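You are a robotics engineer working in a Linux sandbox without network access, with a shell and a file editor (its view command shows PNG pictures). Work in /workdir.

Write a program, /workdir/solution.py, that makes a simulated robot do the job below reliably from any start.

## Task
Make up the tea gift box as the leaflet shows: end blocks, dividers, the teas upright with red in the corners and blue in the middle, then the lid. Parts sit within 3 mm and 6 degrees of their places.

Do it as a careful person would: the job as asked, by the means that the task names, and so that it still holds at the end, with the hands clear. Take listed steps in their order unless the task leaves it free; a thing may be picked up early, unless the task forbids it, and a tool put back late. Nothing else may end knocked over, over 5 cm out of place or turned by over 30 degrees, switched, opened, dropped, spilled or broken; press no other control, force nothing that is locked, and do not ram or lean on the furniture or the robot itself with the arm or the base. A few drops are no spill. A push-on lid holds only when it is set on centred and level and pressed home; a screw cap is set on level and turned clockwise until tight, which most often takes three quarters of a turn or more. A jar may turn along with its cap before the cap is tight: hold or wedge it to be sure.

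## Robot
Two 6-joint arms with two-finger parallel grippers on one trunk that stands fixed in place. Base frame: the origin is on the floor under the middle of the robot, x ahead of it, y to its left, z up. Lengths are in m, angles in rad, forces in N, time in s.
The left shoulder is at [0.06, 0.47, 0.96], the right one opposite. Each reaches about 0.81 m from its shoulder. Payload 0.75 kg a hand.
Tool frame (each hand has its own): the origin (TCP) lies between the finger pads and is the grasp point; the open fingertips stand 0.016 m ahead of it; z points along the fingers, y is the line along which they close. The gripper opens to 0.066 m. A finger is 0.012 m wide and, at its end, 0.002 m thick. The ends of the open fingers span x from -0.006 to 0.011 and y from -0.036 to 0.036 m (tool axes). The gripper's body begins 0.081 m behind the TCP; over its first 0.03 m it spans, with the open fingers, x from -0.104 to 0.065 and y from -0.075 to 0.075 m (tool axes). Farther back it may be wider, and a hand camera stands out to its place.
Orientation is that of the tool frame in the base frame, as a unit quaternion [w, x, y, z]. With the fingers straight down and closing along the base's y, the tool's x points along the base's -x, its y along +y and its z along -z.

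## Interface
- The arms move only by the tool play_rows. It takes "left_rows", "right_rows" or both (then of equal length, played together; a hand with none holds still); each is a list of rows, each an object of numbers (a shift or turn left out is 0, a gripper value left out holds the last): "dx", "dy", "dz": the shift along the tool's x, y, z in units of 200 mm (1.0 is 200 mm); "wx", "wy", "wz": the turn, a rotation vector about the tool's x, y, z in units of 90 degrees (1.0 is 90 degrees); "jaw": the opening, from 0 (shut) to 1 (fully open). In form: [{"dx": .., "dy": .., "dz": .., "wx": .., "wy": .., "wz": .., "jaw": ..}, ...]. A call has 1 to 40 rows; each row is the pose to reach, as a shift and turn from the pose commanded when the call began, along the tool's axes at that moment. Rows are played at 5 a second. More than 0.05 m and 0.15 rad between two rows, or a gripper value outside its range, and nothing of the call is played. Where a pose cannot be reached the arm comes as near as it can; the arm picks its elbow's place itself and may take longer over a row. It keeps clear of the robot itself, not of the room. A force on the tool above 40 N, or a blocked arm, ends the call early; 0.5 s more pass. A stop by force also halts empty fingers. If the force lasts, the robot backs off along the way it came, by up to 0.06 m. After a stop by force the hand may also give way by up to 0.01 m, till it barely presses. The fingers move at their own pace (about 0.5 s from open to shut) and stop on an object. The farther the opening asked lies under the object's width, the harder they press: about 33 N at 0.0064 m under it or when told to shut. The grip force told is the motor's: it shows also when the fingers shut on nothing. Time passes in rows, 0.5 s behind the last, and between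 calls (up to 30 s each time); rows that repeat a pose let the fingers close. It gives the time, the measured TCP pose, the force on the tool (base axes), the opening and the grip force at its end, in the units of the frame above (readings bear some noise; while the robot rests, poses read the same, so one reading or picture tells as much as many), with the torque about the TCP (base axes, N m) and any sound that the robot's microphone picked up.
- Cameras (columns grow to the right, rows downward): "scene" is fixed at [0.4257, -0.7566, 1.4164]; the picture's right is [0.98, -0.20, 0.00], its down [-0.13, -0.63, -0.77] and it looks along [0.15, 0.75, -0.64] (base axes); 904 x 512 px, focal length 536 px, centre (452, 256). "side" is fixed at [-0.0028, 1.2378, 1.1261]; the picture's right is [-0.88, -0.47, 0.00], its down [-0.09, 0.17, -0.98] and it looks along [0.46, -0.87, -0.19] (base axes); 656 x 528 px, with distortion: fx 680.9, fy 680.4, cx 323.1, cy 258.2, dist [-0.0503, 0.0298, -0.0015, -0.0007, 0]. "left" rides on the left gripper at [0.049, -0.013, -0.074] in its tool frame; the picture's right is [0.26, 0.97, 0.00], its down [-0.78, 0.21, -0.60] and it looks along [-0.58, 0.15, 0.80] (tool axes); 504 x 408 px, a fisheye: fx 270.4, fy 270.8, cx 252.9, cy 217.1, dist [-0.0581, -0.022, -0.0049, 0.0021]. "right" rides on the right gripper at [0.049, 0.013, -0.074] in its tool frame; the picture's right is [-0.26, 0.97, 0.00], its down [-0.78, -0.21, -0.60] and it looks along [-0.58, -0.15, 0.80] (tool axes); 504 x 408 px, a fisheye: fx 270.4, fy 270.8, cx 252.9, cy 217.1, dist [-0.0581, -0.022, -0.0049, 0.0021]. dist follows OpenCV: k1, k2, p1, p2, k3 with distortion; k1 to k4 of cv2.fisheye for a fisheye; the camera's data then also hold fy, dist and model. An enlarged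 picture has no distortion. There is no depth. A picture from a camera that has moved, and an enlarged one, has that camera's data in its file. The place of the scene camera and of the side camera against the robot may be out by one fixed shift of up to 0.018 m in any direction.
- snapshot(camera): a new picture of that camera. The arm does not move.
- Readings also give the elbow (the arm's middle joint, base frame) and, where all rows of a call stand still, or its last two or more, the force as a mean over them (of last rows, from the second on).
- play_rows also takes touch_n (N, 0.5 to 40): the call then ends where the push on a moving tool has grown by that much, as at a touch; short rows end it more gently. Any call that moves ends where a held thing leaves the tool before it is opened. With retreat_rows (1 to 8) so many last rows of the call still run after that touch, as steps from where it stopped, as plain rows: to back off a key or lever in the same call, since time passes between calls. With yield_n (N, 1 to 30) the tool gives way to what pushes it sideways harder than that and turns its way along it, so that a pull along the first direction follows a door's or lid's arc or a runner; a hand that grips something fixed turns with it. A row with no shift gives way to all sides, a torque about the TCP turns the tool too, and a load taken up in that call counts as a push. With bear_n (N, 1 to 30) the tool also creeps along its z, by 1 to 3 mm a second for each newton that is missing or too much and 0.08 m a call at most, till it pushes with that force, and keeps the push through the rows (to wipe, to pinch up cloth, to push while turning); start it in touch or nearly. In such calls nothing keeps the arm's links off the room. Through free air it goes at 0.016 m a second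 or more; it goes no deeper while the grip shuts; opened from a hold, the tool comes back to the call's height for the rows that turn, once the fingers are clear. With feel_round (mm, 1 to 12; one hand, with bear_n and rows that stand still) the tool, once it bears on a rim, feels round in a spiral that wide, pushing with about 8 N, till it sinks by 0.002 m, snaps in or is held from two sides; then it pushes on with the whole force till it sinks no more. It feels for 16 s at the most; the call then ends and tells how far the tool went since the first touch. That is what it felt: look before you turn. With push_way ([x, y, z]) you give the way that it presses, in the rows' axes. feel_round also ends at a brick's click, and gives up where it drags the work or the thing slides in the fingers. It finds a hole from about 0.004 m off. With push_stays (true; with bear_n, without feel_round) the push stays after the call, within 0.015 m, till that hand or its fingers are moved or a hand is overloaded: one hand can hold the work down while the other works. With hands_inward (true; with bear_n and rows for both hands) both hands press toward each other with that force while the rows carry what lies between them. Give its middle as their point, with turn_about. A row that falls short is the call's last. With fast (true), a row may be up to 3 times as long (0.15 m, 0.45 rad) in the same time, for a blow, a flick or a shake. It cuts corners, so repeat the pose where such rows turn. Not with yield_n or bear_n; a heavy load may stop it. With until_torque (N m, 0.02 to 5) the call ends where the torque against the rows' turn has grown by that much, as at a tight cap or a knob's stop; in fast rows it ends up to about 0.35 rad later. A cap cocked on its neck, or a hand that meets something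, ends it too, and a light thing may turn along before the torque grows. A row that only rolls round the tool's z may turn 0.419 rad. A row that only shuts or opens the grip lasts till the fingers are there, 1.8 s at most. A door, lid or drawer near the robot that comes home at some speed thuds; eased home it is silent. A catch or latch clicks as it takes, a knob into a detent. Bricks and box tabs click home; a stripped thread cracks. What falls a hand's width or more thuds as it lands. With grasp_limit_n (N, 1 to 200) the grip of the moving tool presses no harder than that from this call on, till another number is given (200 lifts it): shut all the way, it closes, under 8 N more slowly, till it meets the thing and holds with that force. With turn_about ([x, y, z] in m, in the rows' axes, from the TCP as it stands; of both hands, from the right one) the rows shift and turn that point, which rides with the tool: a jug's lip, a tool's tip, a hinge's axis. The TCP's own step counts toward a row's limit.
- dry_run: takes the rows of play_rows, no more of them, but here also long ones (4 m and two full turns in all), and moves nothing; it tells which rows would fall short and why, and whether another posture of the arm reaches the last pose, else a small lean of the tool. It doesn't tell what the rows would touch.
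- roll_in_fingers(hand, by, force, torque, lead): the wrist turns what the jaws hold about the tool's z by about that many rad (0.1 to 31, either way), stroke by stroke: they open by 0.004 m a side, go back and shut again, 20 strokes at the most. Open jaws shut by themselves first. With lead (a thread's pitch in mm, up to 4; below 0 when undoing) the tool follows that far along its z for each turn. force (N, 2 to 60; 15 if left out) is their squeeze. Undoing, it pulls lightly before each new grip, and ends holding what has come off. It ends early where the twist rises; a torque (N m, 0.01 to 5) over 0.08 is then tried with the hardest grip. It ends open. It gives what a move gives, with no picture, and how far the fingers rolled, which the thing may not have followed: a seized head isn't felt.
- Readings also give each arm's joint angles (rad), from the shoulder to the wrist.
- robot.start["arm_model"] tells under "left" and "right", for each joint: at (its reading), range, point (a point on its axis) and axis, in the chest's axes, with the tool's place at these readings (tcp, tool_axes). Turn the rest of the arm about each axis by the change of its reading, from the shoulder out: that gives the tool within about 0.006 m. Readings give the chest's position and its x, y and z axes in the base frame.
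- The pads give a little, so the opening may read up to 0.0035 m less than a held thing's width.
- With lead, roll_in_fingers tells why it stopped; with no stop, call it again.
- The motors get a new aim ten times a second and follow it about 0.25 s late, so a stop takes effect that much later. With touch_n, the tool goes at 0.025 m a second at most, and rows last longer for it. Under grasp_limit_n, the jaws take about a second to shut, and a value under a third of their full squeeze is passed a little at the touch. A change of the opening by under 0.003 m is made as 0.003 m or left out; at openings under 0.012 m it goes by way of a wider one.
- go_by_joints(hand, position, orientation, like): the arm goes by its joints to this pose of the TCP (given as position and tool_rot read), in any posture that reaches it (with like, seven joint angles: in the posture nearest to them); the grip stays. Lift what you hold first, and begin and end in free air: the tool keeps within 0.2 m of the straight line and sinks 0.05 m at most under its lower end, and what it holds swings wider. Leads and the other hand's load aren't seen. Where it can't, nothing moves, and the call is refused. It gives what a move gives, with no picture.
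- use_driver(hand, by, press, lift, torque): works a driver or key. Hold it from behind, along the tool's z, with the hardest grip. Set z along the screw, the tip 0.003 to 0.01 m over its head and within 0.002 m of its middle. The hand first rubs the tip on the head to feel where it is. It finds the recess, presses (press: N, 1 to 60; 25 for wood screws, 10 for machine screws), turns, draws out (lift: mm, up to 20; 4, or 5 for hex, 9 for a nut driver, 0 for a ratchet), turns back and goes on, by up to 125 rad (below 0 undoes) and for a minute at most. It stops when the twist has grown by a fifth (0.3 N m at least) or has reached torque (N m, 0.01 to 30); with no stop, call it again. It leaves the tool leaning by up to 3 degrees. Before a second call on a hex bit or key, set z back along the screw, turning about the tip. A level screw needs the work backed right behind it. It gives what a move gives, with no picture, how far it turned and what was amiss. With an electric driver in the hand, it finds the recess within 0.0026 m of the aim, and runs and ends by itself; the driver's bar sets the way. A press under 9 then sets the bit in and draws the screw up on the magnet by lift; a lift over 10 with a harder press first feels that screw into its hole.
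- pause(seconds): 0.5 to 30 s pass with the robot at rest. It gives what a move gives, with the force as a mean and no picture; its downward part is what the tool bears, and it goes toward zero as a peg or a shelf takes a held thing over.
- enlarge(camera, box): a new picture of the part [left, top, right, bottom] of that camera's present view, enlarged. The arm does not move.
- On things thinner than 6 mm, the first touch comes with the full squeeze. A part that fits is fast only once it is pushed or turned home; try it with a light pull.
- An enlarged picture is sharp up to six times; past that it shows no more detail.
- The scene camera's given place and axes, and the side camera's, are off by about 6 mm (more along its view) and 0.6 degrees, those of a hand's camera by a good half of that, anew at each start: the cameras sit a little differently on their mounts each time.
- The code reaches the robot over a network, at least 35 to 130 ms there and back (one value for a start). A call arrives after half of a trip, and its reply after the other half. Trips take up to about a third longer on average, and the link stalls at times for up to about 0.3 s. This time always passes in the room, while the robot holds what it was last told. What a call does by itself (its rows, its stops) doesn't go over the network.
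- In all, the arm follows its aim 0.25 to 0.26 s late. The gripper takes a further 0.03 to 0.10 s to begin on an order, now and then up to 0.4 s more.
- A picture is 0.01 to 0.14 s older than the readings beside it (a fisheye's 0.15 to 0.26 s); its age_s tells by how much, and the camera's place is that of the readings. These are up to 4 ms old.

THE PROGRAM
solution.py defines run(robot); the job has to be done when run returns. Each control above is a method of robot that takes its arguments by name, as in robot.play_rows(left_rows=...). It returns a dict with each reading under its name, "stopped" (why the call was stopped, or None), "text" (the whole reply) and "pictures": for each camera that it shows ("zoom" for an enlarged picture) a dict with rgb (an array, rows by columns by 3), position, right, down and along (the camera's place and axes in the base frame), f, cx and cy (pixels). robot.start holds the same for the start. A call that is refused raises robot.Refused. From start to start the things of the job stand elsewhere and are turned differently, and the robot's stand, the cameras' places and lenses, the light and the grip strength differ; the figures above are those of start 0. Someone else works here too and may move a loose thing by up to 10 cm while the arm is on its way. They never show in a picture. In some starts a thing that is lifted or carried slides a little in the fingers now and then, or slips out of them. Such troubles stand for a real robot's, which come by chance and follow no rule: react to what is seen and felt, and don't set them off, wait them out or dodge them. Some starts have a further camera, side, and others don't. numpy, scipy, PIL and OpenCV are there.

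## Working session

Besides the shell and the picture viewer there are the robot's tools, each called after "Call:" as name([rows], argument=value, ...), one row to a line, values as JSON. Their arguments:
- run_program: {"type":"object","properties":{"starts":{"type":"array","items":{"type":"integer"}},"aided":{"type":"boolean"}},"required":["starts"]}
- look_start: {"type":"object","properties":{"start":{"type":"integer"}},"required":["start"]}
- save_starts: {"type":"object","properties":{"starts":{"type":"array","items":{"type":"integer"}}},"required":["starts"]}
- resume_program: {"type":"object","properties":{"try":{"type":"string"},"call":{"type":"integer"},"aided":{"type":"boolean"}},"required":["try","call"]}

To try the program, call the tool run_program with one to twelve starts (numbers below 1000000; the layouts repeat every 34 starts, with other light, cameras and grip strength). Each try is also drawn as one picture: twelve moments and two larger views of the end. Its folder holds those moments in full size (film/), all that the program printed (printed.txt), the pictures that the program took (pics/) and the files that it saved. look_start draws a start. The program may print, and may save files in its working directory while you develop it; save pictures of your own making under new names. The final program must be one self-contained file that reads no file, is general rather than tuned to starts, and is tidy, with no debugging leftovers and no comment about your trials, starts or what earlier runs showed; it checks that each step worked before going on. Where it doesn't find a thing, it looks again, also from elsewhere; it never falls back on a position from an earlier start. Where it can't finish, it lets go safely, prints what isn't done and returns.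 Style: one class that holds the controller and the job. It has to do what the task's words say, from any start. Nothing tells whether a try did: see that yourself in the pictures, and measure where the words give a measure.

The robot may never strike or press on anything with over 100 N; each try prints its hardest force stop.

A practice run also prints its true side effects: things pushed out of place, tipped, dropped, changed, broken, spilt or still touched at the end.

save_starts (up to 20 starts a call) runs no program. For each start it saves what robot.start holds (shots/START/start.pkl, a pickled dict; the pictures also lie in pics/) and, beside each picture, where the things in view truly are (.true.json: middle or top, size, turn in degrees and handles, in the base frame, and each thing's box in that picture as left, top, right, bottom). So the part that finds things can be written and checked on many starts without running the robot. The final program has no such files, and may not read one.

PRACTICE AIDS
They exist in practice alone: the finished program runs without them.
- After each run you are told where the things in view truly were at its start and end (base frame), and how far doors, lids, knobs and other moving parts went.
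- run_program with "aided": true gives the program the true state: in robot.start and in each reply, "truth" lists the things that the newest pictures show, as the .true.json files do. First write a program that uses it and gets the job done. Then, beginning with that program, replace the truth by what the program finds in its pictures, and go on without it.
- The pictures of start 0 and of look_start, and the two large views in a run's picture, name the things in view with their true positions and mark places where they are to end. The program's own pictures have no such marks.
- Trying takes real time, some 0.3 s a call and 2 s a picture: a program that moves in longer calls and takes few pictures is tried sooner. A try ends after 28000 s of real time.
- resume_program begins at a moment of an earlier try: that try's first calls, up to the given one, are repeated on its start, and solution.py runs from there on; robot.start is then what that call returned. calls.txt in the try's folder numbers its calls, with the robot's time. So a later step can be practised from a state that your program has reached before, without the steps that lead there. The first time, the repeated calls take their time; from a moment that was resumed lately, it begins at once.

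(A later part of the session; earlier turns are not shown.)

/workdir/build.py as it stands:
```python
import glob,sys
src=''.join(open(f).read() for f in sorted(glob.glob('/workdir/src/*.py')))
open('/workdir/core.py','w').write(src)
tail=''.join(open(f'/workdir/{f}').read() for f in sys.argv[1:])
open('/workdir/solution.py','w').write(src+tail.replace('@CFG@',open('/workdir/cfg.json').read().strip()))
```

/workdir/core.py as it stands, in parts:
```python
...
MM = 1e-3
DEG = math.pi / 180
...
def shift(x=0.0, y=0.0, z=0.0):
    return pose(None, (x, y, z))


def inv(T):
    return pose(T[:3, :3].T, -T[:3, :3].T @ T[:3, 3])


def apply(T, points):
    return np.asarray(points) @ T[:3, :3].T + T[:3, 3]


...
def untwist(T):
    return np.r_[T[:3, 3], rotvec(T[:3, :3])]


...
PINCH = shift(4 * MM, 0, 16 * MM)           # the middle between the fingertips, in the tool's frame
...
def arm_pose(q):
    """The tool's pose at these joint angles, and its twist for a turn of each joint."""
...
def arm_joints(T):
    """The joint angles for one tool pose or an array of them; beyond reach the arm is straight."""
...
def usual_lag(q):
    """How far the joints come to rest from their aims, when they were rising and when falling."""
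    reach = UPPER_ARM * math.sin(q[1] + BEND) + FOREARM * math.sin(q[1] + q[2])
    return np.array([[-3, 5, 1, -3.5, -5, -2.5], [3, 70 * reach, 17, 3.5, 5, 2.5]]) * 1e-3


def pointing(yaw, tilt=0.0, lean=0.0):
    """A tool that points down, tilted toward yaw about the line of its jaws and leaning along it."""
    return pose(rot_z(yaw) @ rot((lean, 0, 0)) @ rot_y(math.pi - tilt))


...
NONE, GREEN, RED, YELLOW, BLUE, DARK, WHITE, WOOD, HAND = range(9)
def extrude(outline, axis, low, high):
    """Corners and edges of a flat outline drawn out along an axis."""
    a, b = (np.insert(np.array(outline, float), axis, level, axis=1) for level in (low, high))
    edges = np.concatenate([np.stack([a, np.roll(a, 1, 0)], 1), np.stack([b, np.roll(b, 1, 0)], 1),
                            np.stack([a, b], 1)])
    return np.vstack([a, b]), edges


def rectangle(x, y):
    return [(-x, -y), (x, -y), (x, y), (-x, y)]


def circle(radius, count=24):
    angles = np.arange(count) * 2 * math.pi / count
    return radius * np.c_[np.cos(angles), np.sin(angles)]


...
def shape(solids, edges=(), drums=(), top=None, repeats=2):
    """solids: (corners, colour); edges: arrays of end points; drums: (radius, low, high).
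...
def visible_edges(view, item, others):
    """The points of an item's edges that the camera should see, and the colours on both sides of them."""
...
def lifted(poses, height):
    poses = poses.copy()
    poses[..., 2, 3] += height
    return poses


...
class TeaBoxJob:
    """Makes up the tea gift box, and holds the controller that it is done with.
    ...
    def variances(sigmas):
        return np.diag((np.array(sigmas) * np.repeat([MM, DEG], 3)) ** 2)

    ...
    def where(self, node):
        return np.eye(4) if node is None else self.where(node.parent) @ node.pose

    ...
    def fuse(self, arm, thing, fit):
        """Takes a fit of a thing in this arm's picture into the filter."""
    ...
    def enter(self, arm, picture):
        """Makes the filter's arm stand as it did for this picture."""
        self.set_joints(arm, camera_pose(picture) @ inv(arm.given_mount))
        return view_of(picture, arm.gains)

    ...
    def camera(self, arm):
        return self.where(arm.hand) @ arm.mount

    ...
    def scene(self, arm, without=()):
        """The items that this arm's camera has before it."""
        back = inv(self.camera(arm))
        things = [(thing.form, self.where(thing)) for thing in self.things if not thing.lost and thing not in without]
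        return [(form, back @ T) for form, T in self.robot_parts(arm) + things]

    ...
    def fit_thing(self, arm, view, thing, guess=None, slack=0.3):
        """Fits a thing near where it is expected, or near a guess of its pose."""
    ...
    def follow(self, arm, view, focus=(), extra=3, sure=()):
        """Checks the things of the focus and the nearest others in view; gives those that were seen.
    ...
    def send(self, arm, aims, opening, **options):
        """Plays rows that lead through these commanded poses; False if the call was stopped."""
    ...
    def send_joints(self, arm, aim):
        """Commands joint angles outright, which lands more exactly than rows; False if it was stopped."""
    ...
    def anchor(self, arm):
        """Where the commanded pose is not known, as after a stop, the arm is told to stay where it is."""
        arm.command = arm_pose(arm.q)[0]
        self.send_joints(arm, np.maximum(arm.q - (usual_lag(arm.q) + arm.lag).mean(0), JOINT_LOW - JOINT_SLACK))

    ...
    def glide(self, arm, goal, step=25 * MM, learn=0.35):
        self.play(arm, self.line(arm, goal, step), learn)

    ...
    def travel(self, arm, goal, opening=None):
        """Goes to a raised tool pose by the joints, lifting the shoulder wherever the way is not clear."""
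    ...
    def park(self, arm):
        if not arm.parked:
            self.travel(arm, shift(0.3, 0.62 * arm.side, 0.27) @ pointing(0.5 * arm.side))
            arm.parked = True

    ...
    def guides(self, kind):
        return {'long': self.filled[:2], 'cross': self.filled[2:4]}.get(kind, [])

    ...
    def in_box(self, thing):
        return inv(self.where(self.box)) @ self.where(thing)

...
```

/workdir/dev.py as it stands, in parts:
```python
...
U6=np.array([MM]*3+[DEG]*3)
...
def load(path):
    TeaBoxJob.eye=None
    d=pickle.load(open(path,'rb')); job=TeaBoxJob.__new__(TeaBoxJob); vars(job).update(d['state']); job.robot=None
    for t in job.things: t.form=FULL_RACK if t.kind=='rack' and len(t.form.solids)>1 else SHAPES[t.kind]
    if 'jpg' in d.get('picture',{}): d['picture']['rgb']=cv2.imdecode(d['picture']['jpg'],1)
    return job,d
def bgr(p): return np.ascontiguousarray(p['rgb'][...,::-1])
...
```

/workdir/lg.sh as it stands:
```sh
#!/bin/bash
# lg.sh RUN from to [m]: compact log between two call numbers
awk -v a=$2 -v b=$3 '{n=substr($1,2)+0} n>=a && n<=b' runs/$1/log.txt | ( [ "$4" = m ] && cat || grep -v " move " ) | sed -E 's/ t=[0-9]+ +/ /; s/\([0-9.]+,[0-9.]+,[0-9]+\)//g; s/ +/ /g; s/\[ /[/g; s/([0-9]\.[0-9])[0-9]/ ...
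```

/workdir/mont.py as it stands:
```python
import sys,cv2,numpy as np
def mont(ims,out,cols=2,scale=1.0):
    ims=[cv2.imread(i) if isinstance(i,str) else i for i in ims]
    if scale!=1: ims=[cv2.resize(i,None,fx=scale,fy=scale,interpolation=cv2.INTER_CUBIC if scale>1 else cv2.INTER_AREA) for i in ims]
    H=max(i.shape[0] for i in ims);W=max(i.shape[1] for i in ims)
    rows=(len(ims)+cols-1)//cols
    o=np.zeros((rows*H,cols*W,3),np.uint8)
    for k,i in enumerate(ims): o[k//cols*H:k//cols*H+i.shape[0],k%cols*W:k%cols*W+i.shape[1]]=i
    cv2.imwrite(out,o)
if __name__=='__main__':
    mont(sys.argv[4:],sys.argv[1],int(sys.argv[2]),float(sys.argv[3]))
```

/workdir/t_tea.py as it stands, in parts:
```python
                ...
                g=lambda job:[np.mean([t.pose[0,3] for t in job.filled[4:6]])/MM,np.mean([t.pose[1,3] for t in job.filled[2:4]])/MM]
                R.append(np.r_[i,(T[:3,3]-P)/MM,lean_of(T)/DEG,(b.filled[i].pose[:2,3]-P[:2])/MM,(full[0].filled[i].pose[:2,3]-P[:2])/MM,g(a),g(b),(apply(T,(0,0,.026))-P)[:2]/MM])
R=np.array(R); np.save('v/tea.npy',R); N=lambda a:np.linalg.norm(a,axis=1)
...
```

```bash
cd /workdir && python - <<'E'
import re
s=open('t_tea.py').read()
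s=s.replace("(apply(T,(0,0,.026))-P)[:2]/MM])","(apply(T,(0,0,.026))-P)[:2]/MM,ax(j,T),math.acos(-j.move.grasp[2,2])/DEG,(T[:2,2])/DEG])")
s=s.replace("R=[]\n","R=[]\ndef ax(j,T):\n    H=inv(j.where(j.box))@j.where(j.move.arm.hand); return math.atan2(H[1,1],H[0,1])\n",1)
open('t_tea.py','w').write(s)
E
python t_tea.py 025 026 >/dev/null; python - <<'E'
import numpy as np
np.set_printoptions(precision=2,suppress=True,linewidth=200)
R=np.load('/workdir/v/tea.npy'); R=R[np.hypot(R[:,1],R[:,2])<6]
d=R[:,5:7]-R[:,1:3]; a=R[:,15]; u=np.c_[np.cos(a),np.sin(a)]; v=np.c_[np.sin(a),-np.cos(a)]
J=(d*u).sum(1); X=(d*v).sum(1); rel=R[:,1:3]
for name,m in (('yel low',(R[:,0]<10)&(R[:,3]<6)),('yel high',(R[:,0]<10)&(R[:,3]>=6)),('cart<14',(R[:,0]>=10)&(R[:,3]<14)),('cart>14',(R[:,0]>=10)&(R[:,3]>=14))):
    print(name,m.sum(),'jaw %.2f±%.2f'%(J[m].mean(),J[m].std()),'across %.2f±%.2f'%(X[m].mean(),X[m].std()),'slope on release',np.polyfit(rel[m].ravel(),R[m,5:7].ravel(),1)[0].round(2),'slope on lean',np.polyfit(R[m,17:19].ravel(),d[m].ravel(),1)[0].round(2))
first=R[np.r_[True,R[1:,0]<R[:-1,0]-3]]
print('grid before teas',first[:,9:11].T)
print(np.c_[R[:,0],R[:,3],R[:,16],J,X][R[:,0]>=10][:40].T.round(1))
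E
```

```text
yel low 44 jaw 0.03±0.39 across -0.31±0.50 slope on release 0.86 slope on lean 0.14
yel high 12 jaw -0.25±0.30 across -0.31±0.53 slope on release 0.78 slope on lean 1.0
cart<14 36 jaw 0.12±0.89 across -0.93±1.04 slope on release 0.41 slope on lean 0.78
cart>14 33 jaw -0.17±0.90 across -0.55±0.94 slope on release 0.61 slope on lean 0.39
grid before teas [[ 1.14  0.55  1.14 -0.27 -1.14 -0.78  0.69  0.21  1.89  0.61  1.02]
 [ 0.05 -0.64  0.89  0.46 -0.88 -0.06 -0.09  0.12  0.12  0.67  0.62]]
[[10.  12.  13.  14.  11.  10.  14.  13.  12.  10.  13.  14.  12.  11.  10.  11.  13.  14.  12.  10.  12.  13.  11.  14.  10.  12.  13.  11.  14.  10.  13.  11.  12.  14.  10.  11.  13.  14.  12.
  10. ]
 [20.9 12.9 11.7 11.1 17.8 15.9  8.4 19.5 17.5 20.4 16.4 11.7 18.4 17.1 13.7 11.  20.7  8.5 21.3 11.  11.2  8.4 13.  20.1 15.3  4.6 12.2 16.2 11.9 16.9  6.6 11.9 12.7 16.1 17.1  8.8 12.5 20.1 22.1
  16.4]
 [ 7.   0.  14.   7.   7.   0.   7.   7.  21.  35.  14.  35.  21.  42.   7.  28.   0.   7.  21.  21.  21.   7.  21.  28.  21.   7.  21.   0.  21.  35.   0.   7.  21.   7.  21.  14.   0.  28.  28.
  21. ]
 [ 0.6 -0.3 -0.1 -0.1  0.9 -1.9  0.1  0.4 -1.4  0.1  1.  -0.4  1.5 -0.4  0.6  1.2  0.7  1.2 -0.4 -0.5 -0.3  1.2  0.4 -0.1 -0.2 -0.6 -0.7 -0.3  0.4 -0.6  0.9  0.7 -0.2  0.7 -2.4  0.5 -2.7  0.5 -2.
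  -1.2]
 [ 0.9 -2.2 -1.8 -2.4 -1.  -0.6 -1.1 -0.9 -0.9 -1.  -2.9  0.2 -0.9 -0.2 -1.  -1.1  0.5 -0.3 -1.4  0.1 -1.4 -3.2 -1.8 -0.6 -0.3 -1.9 -2.7 -1.2 -0.4 -0.4 -2.6 -0.8 -1.7 -2.3  0.7 -0.3 -0.3 -1.  -1.
   2.5]]
```

```bash
cd /workdir && cat > t_bias.py <<'E'
"""estimate minus truth of held parts (in the box's frame, along the jaw line and across it)"""
from dev import *
from collections import defaultdict
R=defaultdict(list); P=defaultdict(list)
for pat in sys.argv[1:]:
  for d in sorted(glob.glob(f'runs/{pat}_start*')):
    L={e['n']:e for e in pickle.load(open(d+'/log.pkl','rb'))['log']}
    looks=sorted(int(f[-8:-4]) for f in glob.glob(d+'/st/look*.pkl'))
    rng=np.random.default_rng(0)
    for n in looks:
        if n+1 in looks or rng.random()>float(os.environ.get('P',0.5)): continue
        j,dd=load(f'{d}/st/look{n:04d}.pkl')
        if dd['arm']=='scene' or not j.move or j.move.place is None or j.move.thing.kind=='lid': continue
        th=j.move.thing; T=j.in_box(th)
        if T[2,3]>0.065 or np.abs(T[:2,3]).max()>0.09: continue
        tr=L[n].get('truth'); tr=tr['things'] if isinstance(tr,dict) else tr
        box=[t for t in tr or [] if t['name']=='tea gift box']
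        if not box: continue
        arm=j.move.arm; j.follow(arm,j.enter(arm,dd['picture']),[th,j.box]+j.guides(th.kind),2); T=j.in_box(th)
        c=apply(j.where(th),th.form.middle)-apply(j.box.pose,j.box.form.middle)
        cs=[np.array(t['centre'])-box[0]['centre'] for t in tr]
        e=min((c-x for x in cs),key=np.linalg.norm)/MM
        if np.linalg.norm(e)>6: continue
        H=j.where(arm.hand); y=np.r_[H[:2,1],0]; y/=np.linalg.norm(y); v=np.array([y[1],-y[0],0])
        R[th.kind].append([e@v,e@y,e[2],int(d.split('start')[1]),arm.side])
for k,r in R.items():
    r=np.array(r); print(k,len(r),'across/jaw/z mean',r[:,:3].mean(0),'sd',r[:,:3].std(0), 'by start',{int(s):r[r[:,3]==s,0].mean().round(1).item() for s in np.unique(r[:,3])})
E
time python t_bias.py 025; time P=0.25 python t_bias.py 023
```

```text
block 16 across/jaw/z mean [-0.54  0.1   0.97] sd [0.49 0.55 0.74] by start {48: -0.4, 50: -0.9, 51: -0.5, 52: -0.4}
long 25 across/jaw/z mean [ 0.06  0.11 -0.  ] sd [0.74 0.44 0.52] by start {48: 0.8, 51: 0.2, 52: -0.7}
cross 11 across/jaw/z mean [-0.34 -0.55  1.01] sd [0.76 0.64 0.49] by start {48: -1.0, 51: 0.0, 52: 0.3}
yellow 29 across/jaw/z mean [ 0.07 -0.17  0.52] sd [0.62 0.53 0.82] by start {48: 0.2, 51: 0.3, 52: -0.3}
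blue 9 across/jaw/z mean [ 0.64 -0.17  0.16] sd [0.64 0.5  0.59] by start {48: 0.9, 51: 0.0, 52: -0.6}
red 24 across/jaw/z mean [ 1.07 -0.14  0.25] sd [0.87 0.6  1.05] by start {48: 0.8, 51: 1.6, 52: 0.5}
long 50 across/jaw/z mean [ 0.09  0.   -0.16] sd [1.29 0.59 0.88] by start {48: 3.0, 49: 1.2, 50: 0.2, 51: 2.7, 52: -0.3, 53: -1.4, 54: -0.5, 55: -0.2, 56: -0.8, 57: 1.5, 58: -0.2, 59: 0.3}
block 17 across/jaw/z mean [-0.69  0.14  1.54] sd [1.12 1.3  1.  ] by start {49: 0.3, 50: 0.4, 51: -1.0, 54: -0.8, 55: -1.4, 56: -2.2, 58: -0.3, 59: 0.1}
cross 9 across/jaw/z mean [-0.6  -0.3   1.83] sd [0.66 0.89 0.74] by start {49: -1.1, 50: 0.2, 52: -1.3, 53: 0.5, 54: -0.2, 55: -0.5, 56: -1.4, 58: -0.8}
yellow 46 across/jaw/z mean [0.24 0.32 0.84] sd [0.88 0.6  1.01] by start {49: -0.1, 50: 1.4, 52: -0.7, 53: 0.4, 54: 0.0, 55: 0.9, 56: 0.3, 57: -0.0, 58: 0.4, 59: -0.0}
blue 16 across/jaw/z mean [ 1.48 -0.21  0.18] sd [0.59 1.01 0.76] by start {49: 2.0, 50: 1.6, 52: 2.4, 53: 1.1, 54: 0.8, 55: 2.2, 56: 1.6, 57: 1.5, 58: 1.7, 59: 0.8}
red 43 across/jaw/z mean [ 1.34 -0.09  0.41] sd [0.94 0.69 1.21] by start {49: 1.8, 50: 1.4, 52: 1.2, 53: 1.6, 54: 1.0, 55: 1.0, 56: 0.9, 57: 1.3, 58: 1.6, 59: 1.6}
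real	0m20.808s
user	0m18.727s
sys	0m1.003s

real	0m39.573s
user	0m32.248s
sys	0m2.202s
```

```bash
cd /workdir && python - <<'E'
import json,glob
t=json.load(open(sorted(glob.glob('shots/*/pics/*scene*.true.json'))[0])); t=t['things'] if isinstance(t,dict) else t
for x in t[7:9]: print(x)
E
grep -h -A0 "jaws . 0 ->" runs/026_start6[24]/log.txt | awk '{printf "%s/%s ", $7,$8}'; echo; grep -n "MOVE red" runs/026_start69/log.txt | head -2; ./lg.sh 026_start69 502 530 | grep "look\|GATE"
```

```text
{'name': 'little tea carton', 'centre': [0.416, -0.375, 0.766], 'size': [0.041, 0.041, 0.053], 'yaw': -68.0, 'tilt': 0, 'foot_top_z': [0.74, 0.793], 'box': [369, 426, 413, 485]}
{'name': 'tea tube', 'centre': [0.593, -0.057, 0.766], 'size': [0.041, 0.041, 0.053], 'yaw': 158.0, 'tilt': 0, 'foot_top_z': [0.74, 0.793], 'box': [456, 262, 479, 296]}
15.0/21.8 / 2.7/13.5 / 15.0/22.2 / 2.7/13.5 / 15.3/22.1 / 15.0/22.0 / 18.7/8.5 / 2.0/21.5 / 2.0/22.2 / 2.7/13.6 / 2.0/21.9 / 2.0/22.0 / 2.7/13.2 / 39.8/8.0 / 39.8/8.5 / 39.8/8.0 / 39.8/8.4 / 39.8/8.4 / 39.8/8.3 / 39.8/8.0 / 39.8/8.1 / 39.8/8.3 / 40.1/8.6 / 22.8/22.0 / 15.2/22.3 / 15.2/21.9 / 2.4/14.2 / 1.6/33.1 / 1.6/33.5 / 1.6/32.7 / 2.0/33.0 / 2.4/14.0 / 39.6/8.2 / 39.6/8.4 / 39.6/8.0 / 39.6/7.5 / 40.0/8.1 / 40.0/7.8 / 40.0/8.1 / 40.0/8.1 / 40.0/7.5 / 22.8/33.1 
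334:#280 t=349 MOVE red left place None cost 3.6 tilt 0 [0.35 0.13]
595:#502 t=556 MOVE red left place 13 cost 0.9 tilt 7 [0.29 0.04]
#502 look r box blo blo lon? lon cro cro yel yel yel yel blu red 
#505 look l red blo box 
#507 look l red blo box 
#511 look l red blo box | H [1.9 -0.3 4.3 -0.1 -0.1 0.0] S [-83.9 -59.7 74.9 0.0 0.6 -29.7]
#514 look l box red blo cro | H [1.8 -0.2 4.5 -0.1 0.0 0.1] S [0.3 2. 74.3 0.2 -0.3 -0.2]
#517 look l red box blo cro | H [1.8 -0.1 4.6 -0.2 0.1 0.0] S [-0.8 0.0 65.7 0.1 0.4 0.1]
#521 look l red box blo cro | H [1.8 -0.1 4.7 -0.2 0.3 0.1] S [2.8 0.7 50.0 0.0 -0.4 0. ]
#521 GATE red 60 ok calls 7
#524 look l red box blo cro | H [1.8 -0.1 4.6 -0.3 0.4 0.1] S [0.9 1.7 47.2 0.2 -0.2 -0.0]
#530 look l red box blo cro | H [1.9 -0.1 4.8 -0.2 3.2 0.2] S [3.9 1.1 34.7 -0.2 -3.0 -0.4]
#530 GATE red 40 BLOCKED calls 9
```

```bash
cd /workdir && python - <<'E'
from dev import *
ims=[]
for run,n in (('026_start69',511),('026_start69',524),('026_start64',572)):
    ns=sorted(int(f[-8:-4]) for f in glob.glob(f'runs/{run}/st/look*.pkl'))
    n=min(k for k in ns if k>=n and k+1 not in ns)
    job,d=load(f'runs/{run}/st/look{n:04d}.pkl'); arm=job.move.arm; view=job.enter(arm,d['picture']); job.follow(arm,view,[job.move.thing],0)
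    t=job.move.thing; s=visible_edges(view,(t.form,inv(job.camera(arm))@job.where(t)),job.scene(arm,[t]))
    lo=np.maximum(s.pixel.min(0)-15,0).astype(int); hi=(s.pixel.max(0)+25).astype(int); k=2.2
    im=cv2.resize(bgr(d['picture'])[lo[1]:hi[1],lo[0]:hi[0]],None,fx=k,fy=k,interpolation=cv2.INTER_CUBIC)
    for p in s.pixel: q=((p-lo+.5)*k-.5)*16; cv2.circle(im,(int(q[0]),int(q[1])),14,(0,255,255),-1,cv2.LINE_AA,4)
    ims.append(im); print(n,s.scale.mean()*MM,'px/mm')
h=max(i.shape[0] for i in ims)
cv2.imwrite('v/a.png',np.hstack([np.pad(i,((0,h-i.shape[0]),(0,0),(0,0))) for i in ims]))
E
```

```text
511 3.284107207594931 px/mm
524 3.4331137105107077 px/mm
572 3.1393760181171526 px/mm
```

View /workdir/v/a.png

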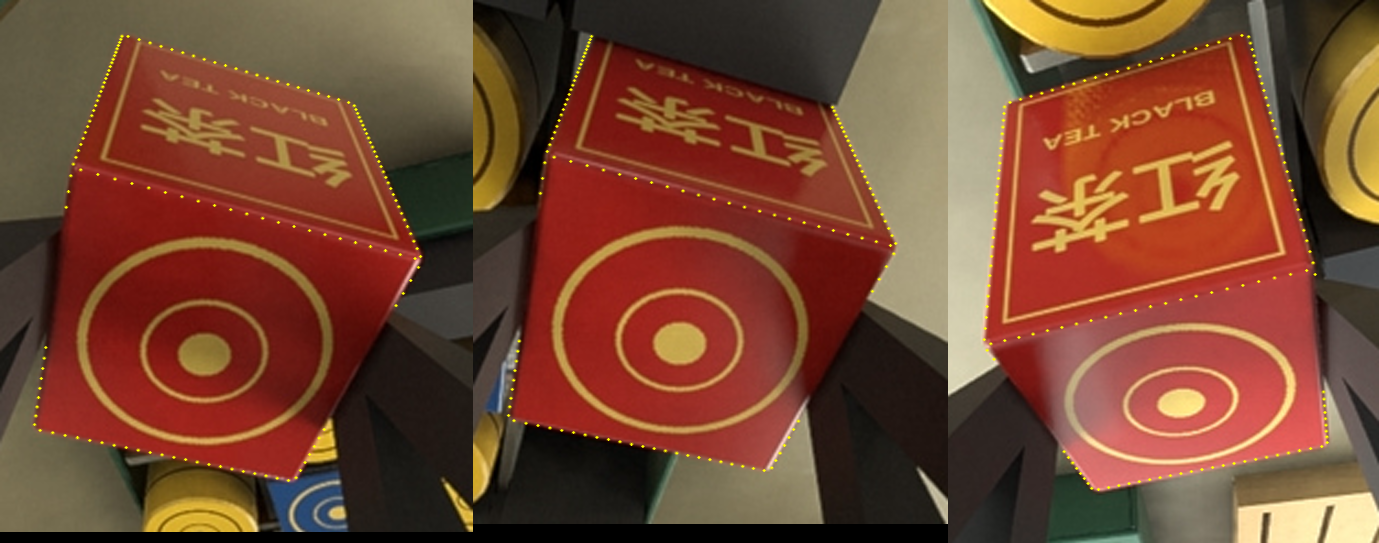

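```bash
cd /workdir && cat > t_bias2.py <<'E'
from dev import *
from collections import defaultdict
S=[]
rng=np.random.default_rng(0)
for d in sorted(glob.glob('runs/02[35]_start*')):
    L={e['n']:e for e in pickle.load(open(d+'/log.pkl','rb'))['log']}
    looks=sorted(int(f[-8:-4]) for f in glob.glob(d+'/st/look*.pkl'))
    for n in looks:
        if n+1 in looks or rng.random()>0.3: continue
        f=f'{d}/st/look{n:04d}.pkl'; j,dd=load(f)
        if dd['arm']=='scene' or not j.move or j.move.place is None or j.move.thing.kind not in sys.argv[1].split(','): continue
        T=j.in_box(j.move.thing)
        if T[2,3]>0.085 or T[2,3]<0.04 or np.abs(T[:2,3]).max()>0.09: continue
        tr=L[n].get('truth'); tr=tr['things'] if isinstance(tr,dict) else tr
        if [t for t in tr or [] if t['name']=='tea gift box']: S.append((f,tr))
print(len(S))
def carton(colour,half,lo,hi):
    corners,edges=extrude(rectangle(half,half),2,lo,hi); return shape([(corners,colour)],[edges],repeats=4)
def tube(r,lo,hi): return shape([(extrude(circle(r), 2, lo, hi)[0], YELLOW)], drums=[(r, lo, hi)], repeats=16)
for half,lo,hi in eval(sys.argv[2]):
    E=[]
    for f,tr in S:
        j,dd=load(f); th=j.move.thing; arm=j.move.arm
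        th.form=carton(th.form.colours[0],half,lo,hi) if th.kind!='yellow' else tube(half,lo,hi)
        view=j.enter(arm,dd['picture']); j.cov[th.at,th.at]+=j.variances((2,2,2,1,1,1))
        fit=j.fit_thing(arm,view,th); j.fuse(arm,th,fit); j.follow(arm,view,[j.box],2)
        box=[t for t in tr if t['name']=='tea gift box']
        c=apply(j.where(th),(0,0,.02625))-apply(j.box.pose,j.box.form.middle)
        e=min((c-(np.array(t['centre'])-box[0]['centre']) for t in tr),key=np.linalg.norm)/MM
        H=j.where(arm.hand); y=np.r_[H[:2,1],0]; y/=np.linalg.norm(y); v=np.array([y[1],-y[0],0])
        h=untwist(inv(j.move.grasp@PINCH)@inv(th.pose)@PINCH)/U6
        if np.linalg.norm(e)<6: E.append([e@v,e@y,e[2],fit.support,h[1]*arm.side])
    E=np.array(E); print((half,lo,hi),len(E),'mean',E.mean(0),'sd',E.std(0))
E
python t_bias2.py red,blue "[(20.5,0,52.5),(20.3,0.2,52.5),(20.15,0.35,52.15),(20.15,0.35,52.65),(20.0,0.5,52.2)]" & python t_bias2.py yellow "[(20.5,0,52.5),(20.4,0.2,52.5),(20.4,0.3,52.2),(20.5,0.3,52.2)]"; wait
```

```text
61
(20.5, 0, 52.5) 61 mean [ 0.08  0.08  0.59  0.98 -0.18] sd [0.86 0.73 0.65 0.02 0.12]
(20.4, 0.2, 52.5) 61 mean [-0.21  0.14  0.86  0.98 -0.13] sd [0.86 0.74 0.66 0.03 0.12]
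(20.4, 0.3, 52.2) 61 mean [-0.28  0.15  1.17  0.98 -0.12] sd [0.79 0.72 0.7  0.03 0.11]
(20.5, 0.3, 52.2) 61 mean [-0.05  0.11  0.93  0.98 -0.15] sd [0.84 0.73 0.68 0.03 0.1 ]
82
(20.5, 0, 52.5) 82 mean [ 1.05  0.06  0.14  0.98 -0.22] sd [0.96 0.82 0.88 0.02 0.14]
(20.3, 0.2, 52.5) 82 mean [ 0.46  0.12  0.7   0.99 -0.09] sd [0.91 0.8  0.83 0.02 0.13]
(20.15, 0.35, 52.15) 82 mean [-0.03  0.18  1.48  0.98  0.01] sd [0.93 0.8  0.78 0.02 0.14]
(20.15, 0.35, 52.65) 82 mean [ 0.    0.18  0.97  0.99 -0.  ] sd [0.88 0.81 0.77 0.02 0.12]
(20.0, 0.5, 52.2) 82 mean [-0.48  0.23  1.83  0.99  0.1 ] sd [0.91 0.81 0.8  0.02 0.14]
```

```bash
cd /workdir && grep VIEW runs/026_start66/log.txt | tail -11 | cut -d'|' -f3-6 | sed -E 's/ +/ /g'; grep VIEW runs/026_start66/log.txt | tail -11 | cut -d' ' -f1 | tr '\n' ' ';  grep VIEW runs/026_start67/log.txt | tail -7 | cut -d'|' -f3-6 | sed -E 's/ +/ /g'
```

```text
 lon [-2.1 -0.1 0.9 -0.2 0. -0.5] | lon [-0.7 -0. 1. -0.2 0. -0.3] | cro [ 0.4 1.2 0.7 -0.1 -0.7 1.7] | cro [-0.2 1.8 1.2 0.3 -0.6 1.9]
 lon [-1.9 -0.1 0.7 -0.2 0.1 -0.3] | lon [-0.4 0. 0.6 0.1 0.1 -0.1] | cro [-0. 1.3 0.8 0.3 -0.3 1.5] | cro [-0.5 1.3 1.1 0.2 -0.8 0.9] 
 lon [-1.7 -0.1 0.7 -0.2 0.1 -0.3] | lon [-0.5 -0. 0.6 0.2 0.1 -0.1] | cro [-0.4 1.1 0.9 0.2 -0.1 1.3] | cro [-0.2 1.2 1.1 0.1 -0.7 0.9] 
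 lon [-1.5 -0.7 0.8 -0.1 0.1 -0. ] | lon [-0.7 -0.2 0.8 0.1 0.2 0.1] | cro [-0.2 1. 1. 0.1 -0.3 1.1] | cro [-0.4 1.2 1.2 0.1 -0.6 0.9] 
 lon [-1.4 -0.7 0.7 -0.1 0.1 -0. ] | lon [-0.5 -0.3 0.7 0.1 0.1 0.2] | cro [-0.4 1. 1. 0.4 -0.3 0.9] | cro [-0.4 1.2 1.1 0.1 -0.5 0.9] 
 lon [-1.4 -0.7 0.8 -0. 0.1 -0. ] | lon [-0.3 -0.4 0.7 0.1 0.1 0.1] | cro [-0.5 0.8 1.3 0.3 -0.2 0.6] | cro [-0.4 1.2 1.1 0.1 -0.5 1. ] 
 lon [-1.4 -0.6 0.8 -0.1 -0. -0.1] | lon [-1.3 -0.3 0.8 0.1 0. 0.3] | cro [-0. 1.3 1.3 0. -0.3 0.3] | cro [-0.3 1.2 1.1 0. -0.5 1. ] 
 lon [-1.3 -0.5 0.7 -0. -0. -0.1] | lon [-1.3 -0.2 0.8 0.1 0. 0.1] | cro [-0.1 1.3 1.3 -0. -0.3 0.1] | cro [-0.3 1.2 1.1 0. -0.4 1. ] 
 lon [-1.2 -0.4 0.7 -0.1 -0. -0.1] | lon [-2.6 8.5 0.9 -0.3 -0.1 2.2] | cro [-1. 1.2 1.1 0.4 -0.3 -0.2] | cro [-0.2 0.8 0.9 0.2 0. 1.1] 
 lon [-0.9 -0.7 0.6 0. 0. 0.5] | lon [-2.6 8.5 0.9 -0.3 -0.1 2.2] | cro [-1.3 1.2 1.1 0.4 -0.3 -0.2] | cro [-0.5 0.9 1.1 0.2 0.4 -0. ] 
 lon [-0.9 -0.7 0.6 0. 0. 0.5] | lon [-2.7 8.5 0.9 -0.3 -0.1 2.2] | cro [-1.3 1.2 1.1 0.4 -0.3 -0.2] | cro [ 0. 1.1 1.1 0.2 -0.1 -0.6] 
#289 #367 #400 #442 #479 #525 #566 #603 #636 #676 #712  lon [-0.4 -0.4 0.5 0. -0. 0.3] | lon [-0.7 -0.2 0.6 0.1 0.1 0.5] | cro [0.3 0.1 1.3 1.3 0.4 0.2] | cro [ 0. -0.5 0.5 0.2 1.3 0.7] 
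 lon [-0.5 -0.4 0.5 0. -0. 0.3] | lon [-0.7 -0.2 0.6 0.1 0.1 0.5] | cro [ 0.7 -0. 1.7 1.4 0.2 0.2] | cro [ 0. -0.5 0.5 0.2 1.3 0.7] 
 lon [-0.6 -0.4 0.6 0. -0.1 0.4] | lon [-0.8 -0.2 0.6 0.1 0.1 0.5] | cro [ 0.9 -0.1 1.8 1.5 0.2 0.3] | cro [ 0. -0.5 0.5 0.2 1.2 0.7] 
 lon [-0.8 -0.4 0.6 0. -0.1 0.4] | lon [-0.8 -0.2 0.6 0.1 0.1 0.5] | cro [ 0.8 -0.2 1.7 1.5 0.2 0.3] | cro [ 0.3 -0.7 0.8 0.3 1.2 0.6] 
 lon [-1.3 1. 0.5 -0.1 -0.1 2.1] | lon [-0.9 -0.3 0.6 0.1 0.1 0.5] | cro [ 0.8 -0.2 1.8 1.5 0.2 0.2] | cro [ 0.3 -0.6 0.8 0.3 1.3 0.6] 
 lon [-2.5 -2.8 0.8 0.5 -0.2 1. ] | lon [-0.8 -0.4 0.7 0.1 0. 0.5] | cro [ 0.9 -0.2 1.8 1.5 0.2 0.2] | cro [-0.6 -2.2 0.8 0.4 1. 0.6] 
 lon [-2.6 -2.8 0.7 0.5 -0.2 1. ] | lon [-0.8 -0.4 0.7 0.1 0. 0.4] | cro [ 0.9 -0.1 1.8 1.5 0.2 0.2] | cro [-2.2 -0.2 0.3 0.3 1.9 0.9] 
```

```bash
cd /workdir && cat > tail_trim.py <<'E'


def run(robot):
    job = TeaBoxJob(robot)
    for arm in job.arms:
        job.anchor(arm)
    arm = job.arms[1]
    job.park(job.arms[0])
    rng = np.random.default_rng(1)
    tip = np.array([0.004, 0, 0.04])
    res = {}
    for k in range(24):
        mode = k % 3
        if mode == 0:
            x, y = rng.uniform(0.36, 0.5), rng.uniform(-0.12, 0.0)
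            base = shift(x, y, 0.13) @ pointing(math.atan2(y + 0.47, x - 0.06) + rng.uniform(-0.5, 0.5), rng.uniform(5, 25) * DEG)
        job.travel(arm, lifted(base, 0.03))
        job.glide(arm, lifted(base, 0.018), learn=0.6)
        job.glide(arm, base, step=4 * MM, learn=0)
        goal = apply(base, tip) + np.r_[rng.normal(size=2) * 0.8 * MM, 0]
        errs = []
        for it in range(6):
            T = job.where(arm.hand)
            e = (goal - apply(T, tip))[:2]
            errs.append(np.linalg.norm(e) / MM)
            if errs[-1] < 0.35 or it == 5:
                break
            rates = arm_pose(arm.q)[1]
            J = (T[:3, :3] @ (rates[:3] + np.cross(rates[3:].T, tip).T))[:2][:, [0, 4]]
            dq = np.zeros(6)
            dq[[0, 4]] = np.linalg.solve(J, e)
            moves = np.abs(dq) * np.array([0.5, 0, 0, 0, 0.24, 0]) > 0.2 * MM
            flips = moves & ((dq > 0) != arm.rising)
            band = np.diff(usual_lag(arm.q) + arm.lag, axis=0)[0]
            aim = arm_joints(arm.command) + dq * moves * (1.0, 1.0, 0.8)[mode] + flips * np.sign(dq) * band * (0.7, 0.7, 0.5)[mode]
            arm.rising = np.where(moves, dq > 0, arm.rising)
            if mode == 1:
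                job.send_joints(arm, aim)
            else:
                job.send(arm, [arm_pose(aim)[0]] * 2, None)
        res.setdefault(mode, []).append(' '.join(f'{e:.1f}' for e in errs))
    for m, r in res.items():
        print(m, ' | '.join(r))
E
python build.py tail_trim.py
```

```text
(no output)
```

Call:
run_program(starts=[60,68], aided=true)

```text
start 60: the program ran to its end; ended at 197 s after 182 calls; force stops 0; side effects: none; picture: runs/028_start60/film.png
truly, at the start (base frame, m): tea gift box middle [0.386, 0.159, 0.76], turned 63.0 degrees; grooved end block middle [0.534, -0.049, 0.768], turned -103.0 degrees; grooved end block middle [0.531, -0.279, 0.768], turned 117.0 degrees; long divider middle [0.321, 0.424, 0.768], turned -93.0 degrees; cross divider middle [0.353, 0.422, 0.768], turned -93.0 degrees; long divider middle [0.384, 0.42, 0.768], turned -93.0 degrees; cross divider middle [0.416, 0.419, 0.768], turned -93.0 degrees; little tea carton middle [0.353, -0.019, 0.766], turned 62.0 degrees; tea tube middle [0.402, -0.198, 0.766], turned -107.0 degrees; little tea carton middle [0.621, -0.408, 0.766], turned 25.0 degrees; tea tube middle [0.33, -0.099, 0.766], turned -106.0 degrees; little tea carton middle [0.562, -0.167, 0.766], turned -79.0 degrees; tea tube middle [0.637, 0.101, 0.766], turned -169.0 degrees; little tea carton middle [0.331, -0.168, 0.766], turned -163.0 degrees; tea tube middle [0.561, 0.034, 0.766], turned -7.0 degrees; little tea carton middle [0.447, -0.419, 0.766], turned 74.0 degrees
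truly, at the end (base frame, m): tea gift box middle [0.386, 0.159, 0.76], turned 63.0 degrees; grooved end block middle [0.534, -0.049, 0.768], turned -103.0 degrees; grooved end block middle [0.531, -0.279, 0.768], turned 117.0 degrees; long divider middle [0.321, 0.424, 0.768], turned -93.0 degrees; cross divider middle [0.353, 0.422, 0.768], turned -93.0 degrees; long divider middle [0.384, 0.42, 0.768], turned -93.0 degrees; cross divider middle [0.416, 0.419, 0.768], turned -93.0 degrees; little tea carton middle [0.353, -0.019, 0.766], turned 62.0 degrees; tea tube middle [0.402, -0.198, 0.766], turned -107.0 degrees; little tea carton middle [0.621, -0.408, 0.766], turned 25.0 degrees; tea tube middle [0.33, -0.099, 0.766], turned -106.0 degrees; little tea carton middle [0.562, -0.167, 0.766], turned -79.0 degrees; tea tube middle [0.637, 0.101, 0.766], turned -169.0 degrees; little tea carton middle [0.331, -0.168, 0.766], turned -163.0 degrees; tea tube middle [0.561, 0.034, 0.766], turned -7.0 degrees; little tea carton middle [0.447, -0.419, 0.766], turned 74.0 degrees
0 1.4 0.8 0.7 0.9 0.9 1.3 | 0.7 1.1 0.7 0.8 1.5 2.1 | 2.1 0.8 1.4 0.8 0.8 0.8 | 0.9 0.7 0.7 0.6 0.6 0.7 | 0.7 2.3 1.7 1.7 1.5 0.1 | 0.9 1.6 1.6 0.4 0.4 0.4 | 0.5 2.4 0.5 0.4 0.4 0.4 | 1.8 2.1 1.7 1.0 1.0 1.7
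1 1.4 1.4 1.5 1.7 0.8 1.1 | 1.2 0.4 0.5 0.5 0.6 0.5 | 0.2 | 1.7 1.3 0.3 | 0.5 1.1 1.5 0.9 0.8 0.8 | 2.9 0.5 0.5 0.5 0.5 0.3 | 0.5 0.5 0.6 0.9 0.5 0.5 | 1.5 1.4 1.2 1.4 1.4 1.6
2 1.3 0.2 | 0.6 0.4 0.5 1.0 1.0 0.7 | 0.5 1.1 1.3 1.1 1.2 1.6 | 0.6 0.9 1.2 0.8 0.8 0.8 | 1.2 1.4 1.4 1.2 0.1 | 2.0 1.1 0.4 0.5 0.6 0.6 | 1.2 1.4 0.9 1.4 0.9 0.3 | 1.3 1.5 0.4 0.4 0.5 0.5

start 68: the program ran to its end; ended at 184 s after 174 calls; force stops 0; side effects: none; picture: runs/028_start68/film.png
truly, at the start (base frame, m): tea gift box middle [0.53, 0.131, 0.76], turned -30.0 degrees; grooved end block middle [0.699, 0.091, 0.768], turned 22.0 degrees; grooved end block middle [0.699, -0.129, 0.768], turned -76.0 degrees; long divider middle [0.407, 0.381, 0.768], turned -99.0 degrees; cross divider middle [0.438, 0.376, 0.768], turned -99.0 degrees; long divider middle [0.47, 0.371, 0.768], turned -99.0 degrees; cross divider middle [0.502, 0.366, 0.768], turned -99.0 degrees; little tea carton middle [0.416, -0.375, 0.766], turned -68.0 degrees; tea tube middle [0.593, -0.057, 0.766], turned 158.0 degrees; little tea carton middle [0.705, -0.269, 0.766], turned 84.0 degrees; tea tube middle [0.491, -0.064, 0.766], turned -93.0 degrees; little tea carton middle [0.612, -0.373, 0.766], turned -101.0 degrees; tea tube middle [0.575, -0.281, 0.766], turned 64.0 degrees; little tea carton middle [0.426, -0.125, 0.766], turned 89.0 degrees; tea tube middle [0.431, -0.284, 0.766], turned 129.0 degrees; little tea carton middle [0.582, -0.138, 0.766], turned -157.0 degrees
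truly, at the end (base frame, m): tea gift box middle [0.53, 0.131, 0.76], turned -30.0 degrees; grooved end block middle [0.699, 0.091, 0.768], turned 22.0 degrees; grooved end block middle [0.699, -0.129, 0.768], turned -76.0 degrees; long divider middle [0.407, 0.381, 0.768], turned -99.0 degrees; cross divider middle [0.438, 0.376, 0.768], turned -99.0 degrees; long divider middle [0.47, 0.371, 0.768], turned -99.0 degrees; cross divider middle [0.502, 0.366, 0.768], turned -99.0 degrees; little tea carton middle [0.416, -0.375, 0.766], turned -68.0 degrees; tea tube middle [0.593, -0.057, 0.766], turned 158.0 degrees; little tea carton middle [0.705, -0.269, 0.766], turned 84.0 degrees; tea tube middle [0.491, -0.064, 0.766], turned -93.0 degrees; little tea carton middle [0.612, -0.373, 0.766], turned -101.0 degrees; tea tube middle [0.575, -0.281, 0.766], turned 64.0 degrees; little tea carton middle [0.426, -0.125, 0.766], turned 89.0 degrees; tea tube middle [0.431, -0.284, 0.766], turned 129.0 degrees; little tea carton middle [0.582, -0.138, 0.766], turned -157.0 degrees
0 2.0 2.4 0.6 0.4 0.7 1.4 | 1.5 1.0 1.1 0.5 0.4 0.4 | 2.4 0.4 1.7 1.7 0.9 1.6 | 0.6 0.7 0.4 0.8 0.9 0.9 | 0.9 0.8 0.6 1.3 1.8 0.6 | 1.3 1.3 0.7 0.6 0.6 1.2 | 0.5 0.5 0.7 0.7 0.5 1.0 | 3.1 1.3 1.4 0.4 0.6 1.6
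1 1.3 0.3 | 1.1 2.5 1.2 1.1 1.7 0.5 | 0.9 0.8 1.0 1.1 1.0 0.9 | 1.4 1.2 3.1 1.4 1.4 1.5 | 1.7 2.0 0.1 | 0.9 2.4 0.8 1.2 1.2 0.4 | 1.4 1.1 0.4 0.4 0.4 0.5 | 1.5 1.3 1.0 1.4 1.7 1.1
2 0.9 1.1 1.7 0.5 1.2 1.6 | 1.4 2.5 0.3 | 0.3 | 0.8 0.7 0.6 0.7 0.3 | 1.4 1.9 1.3 1.3 1.7 2.1 | 0.6 0.7 0.6 0.5 0.6 0.5 | 0.1 | 0.5 0.7 0.7 0.7 0.7 1.0
```

```bash
cd /workdir && cp old/solution_026.py solution.py
```

```text
(no output)
```

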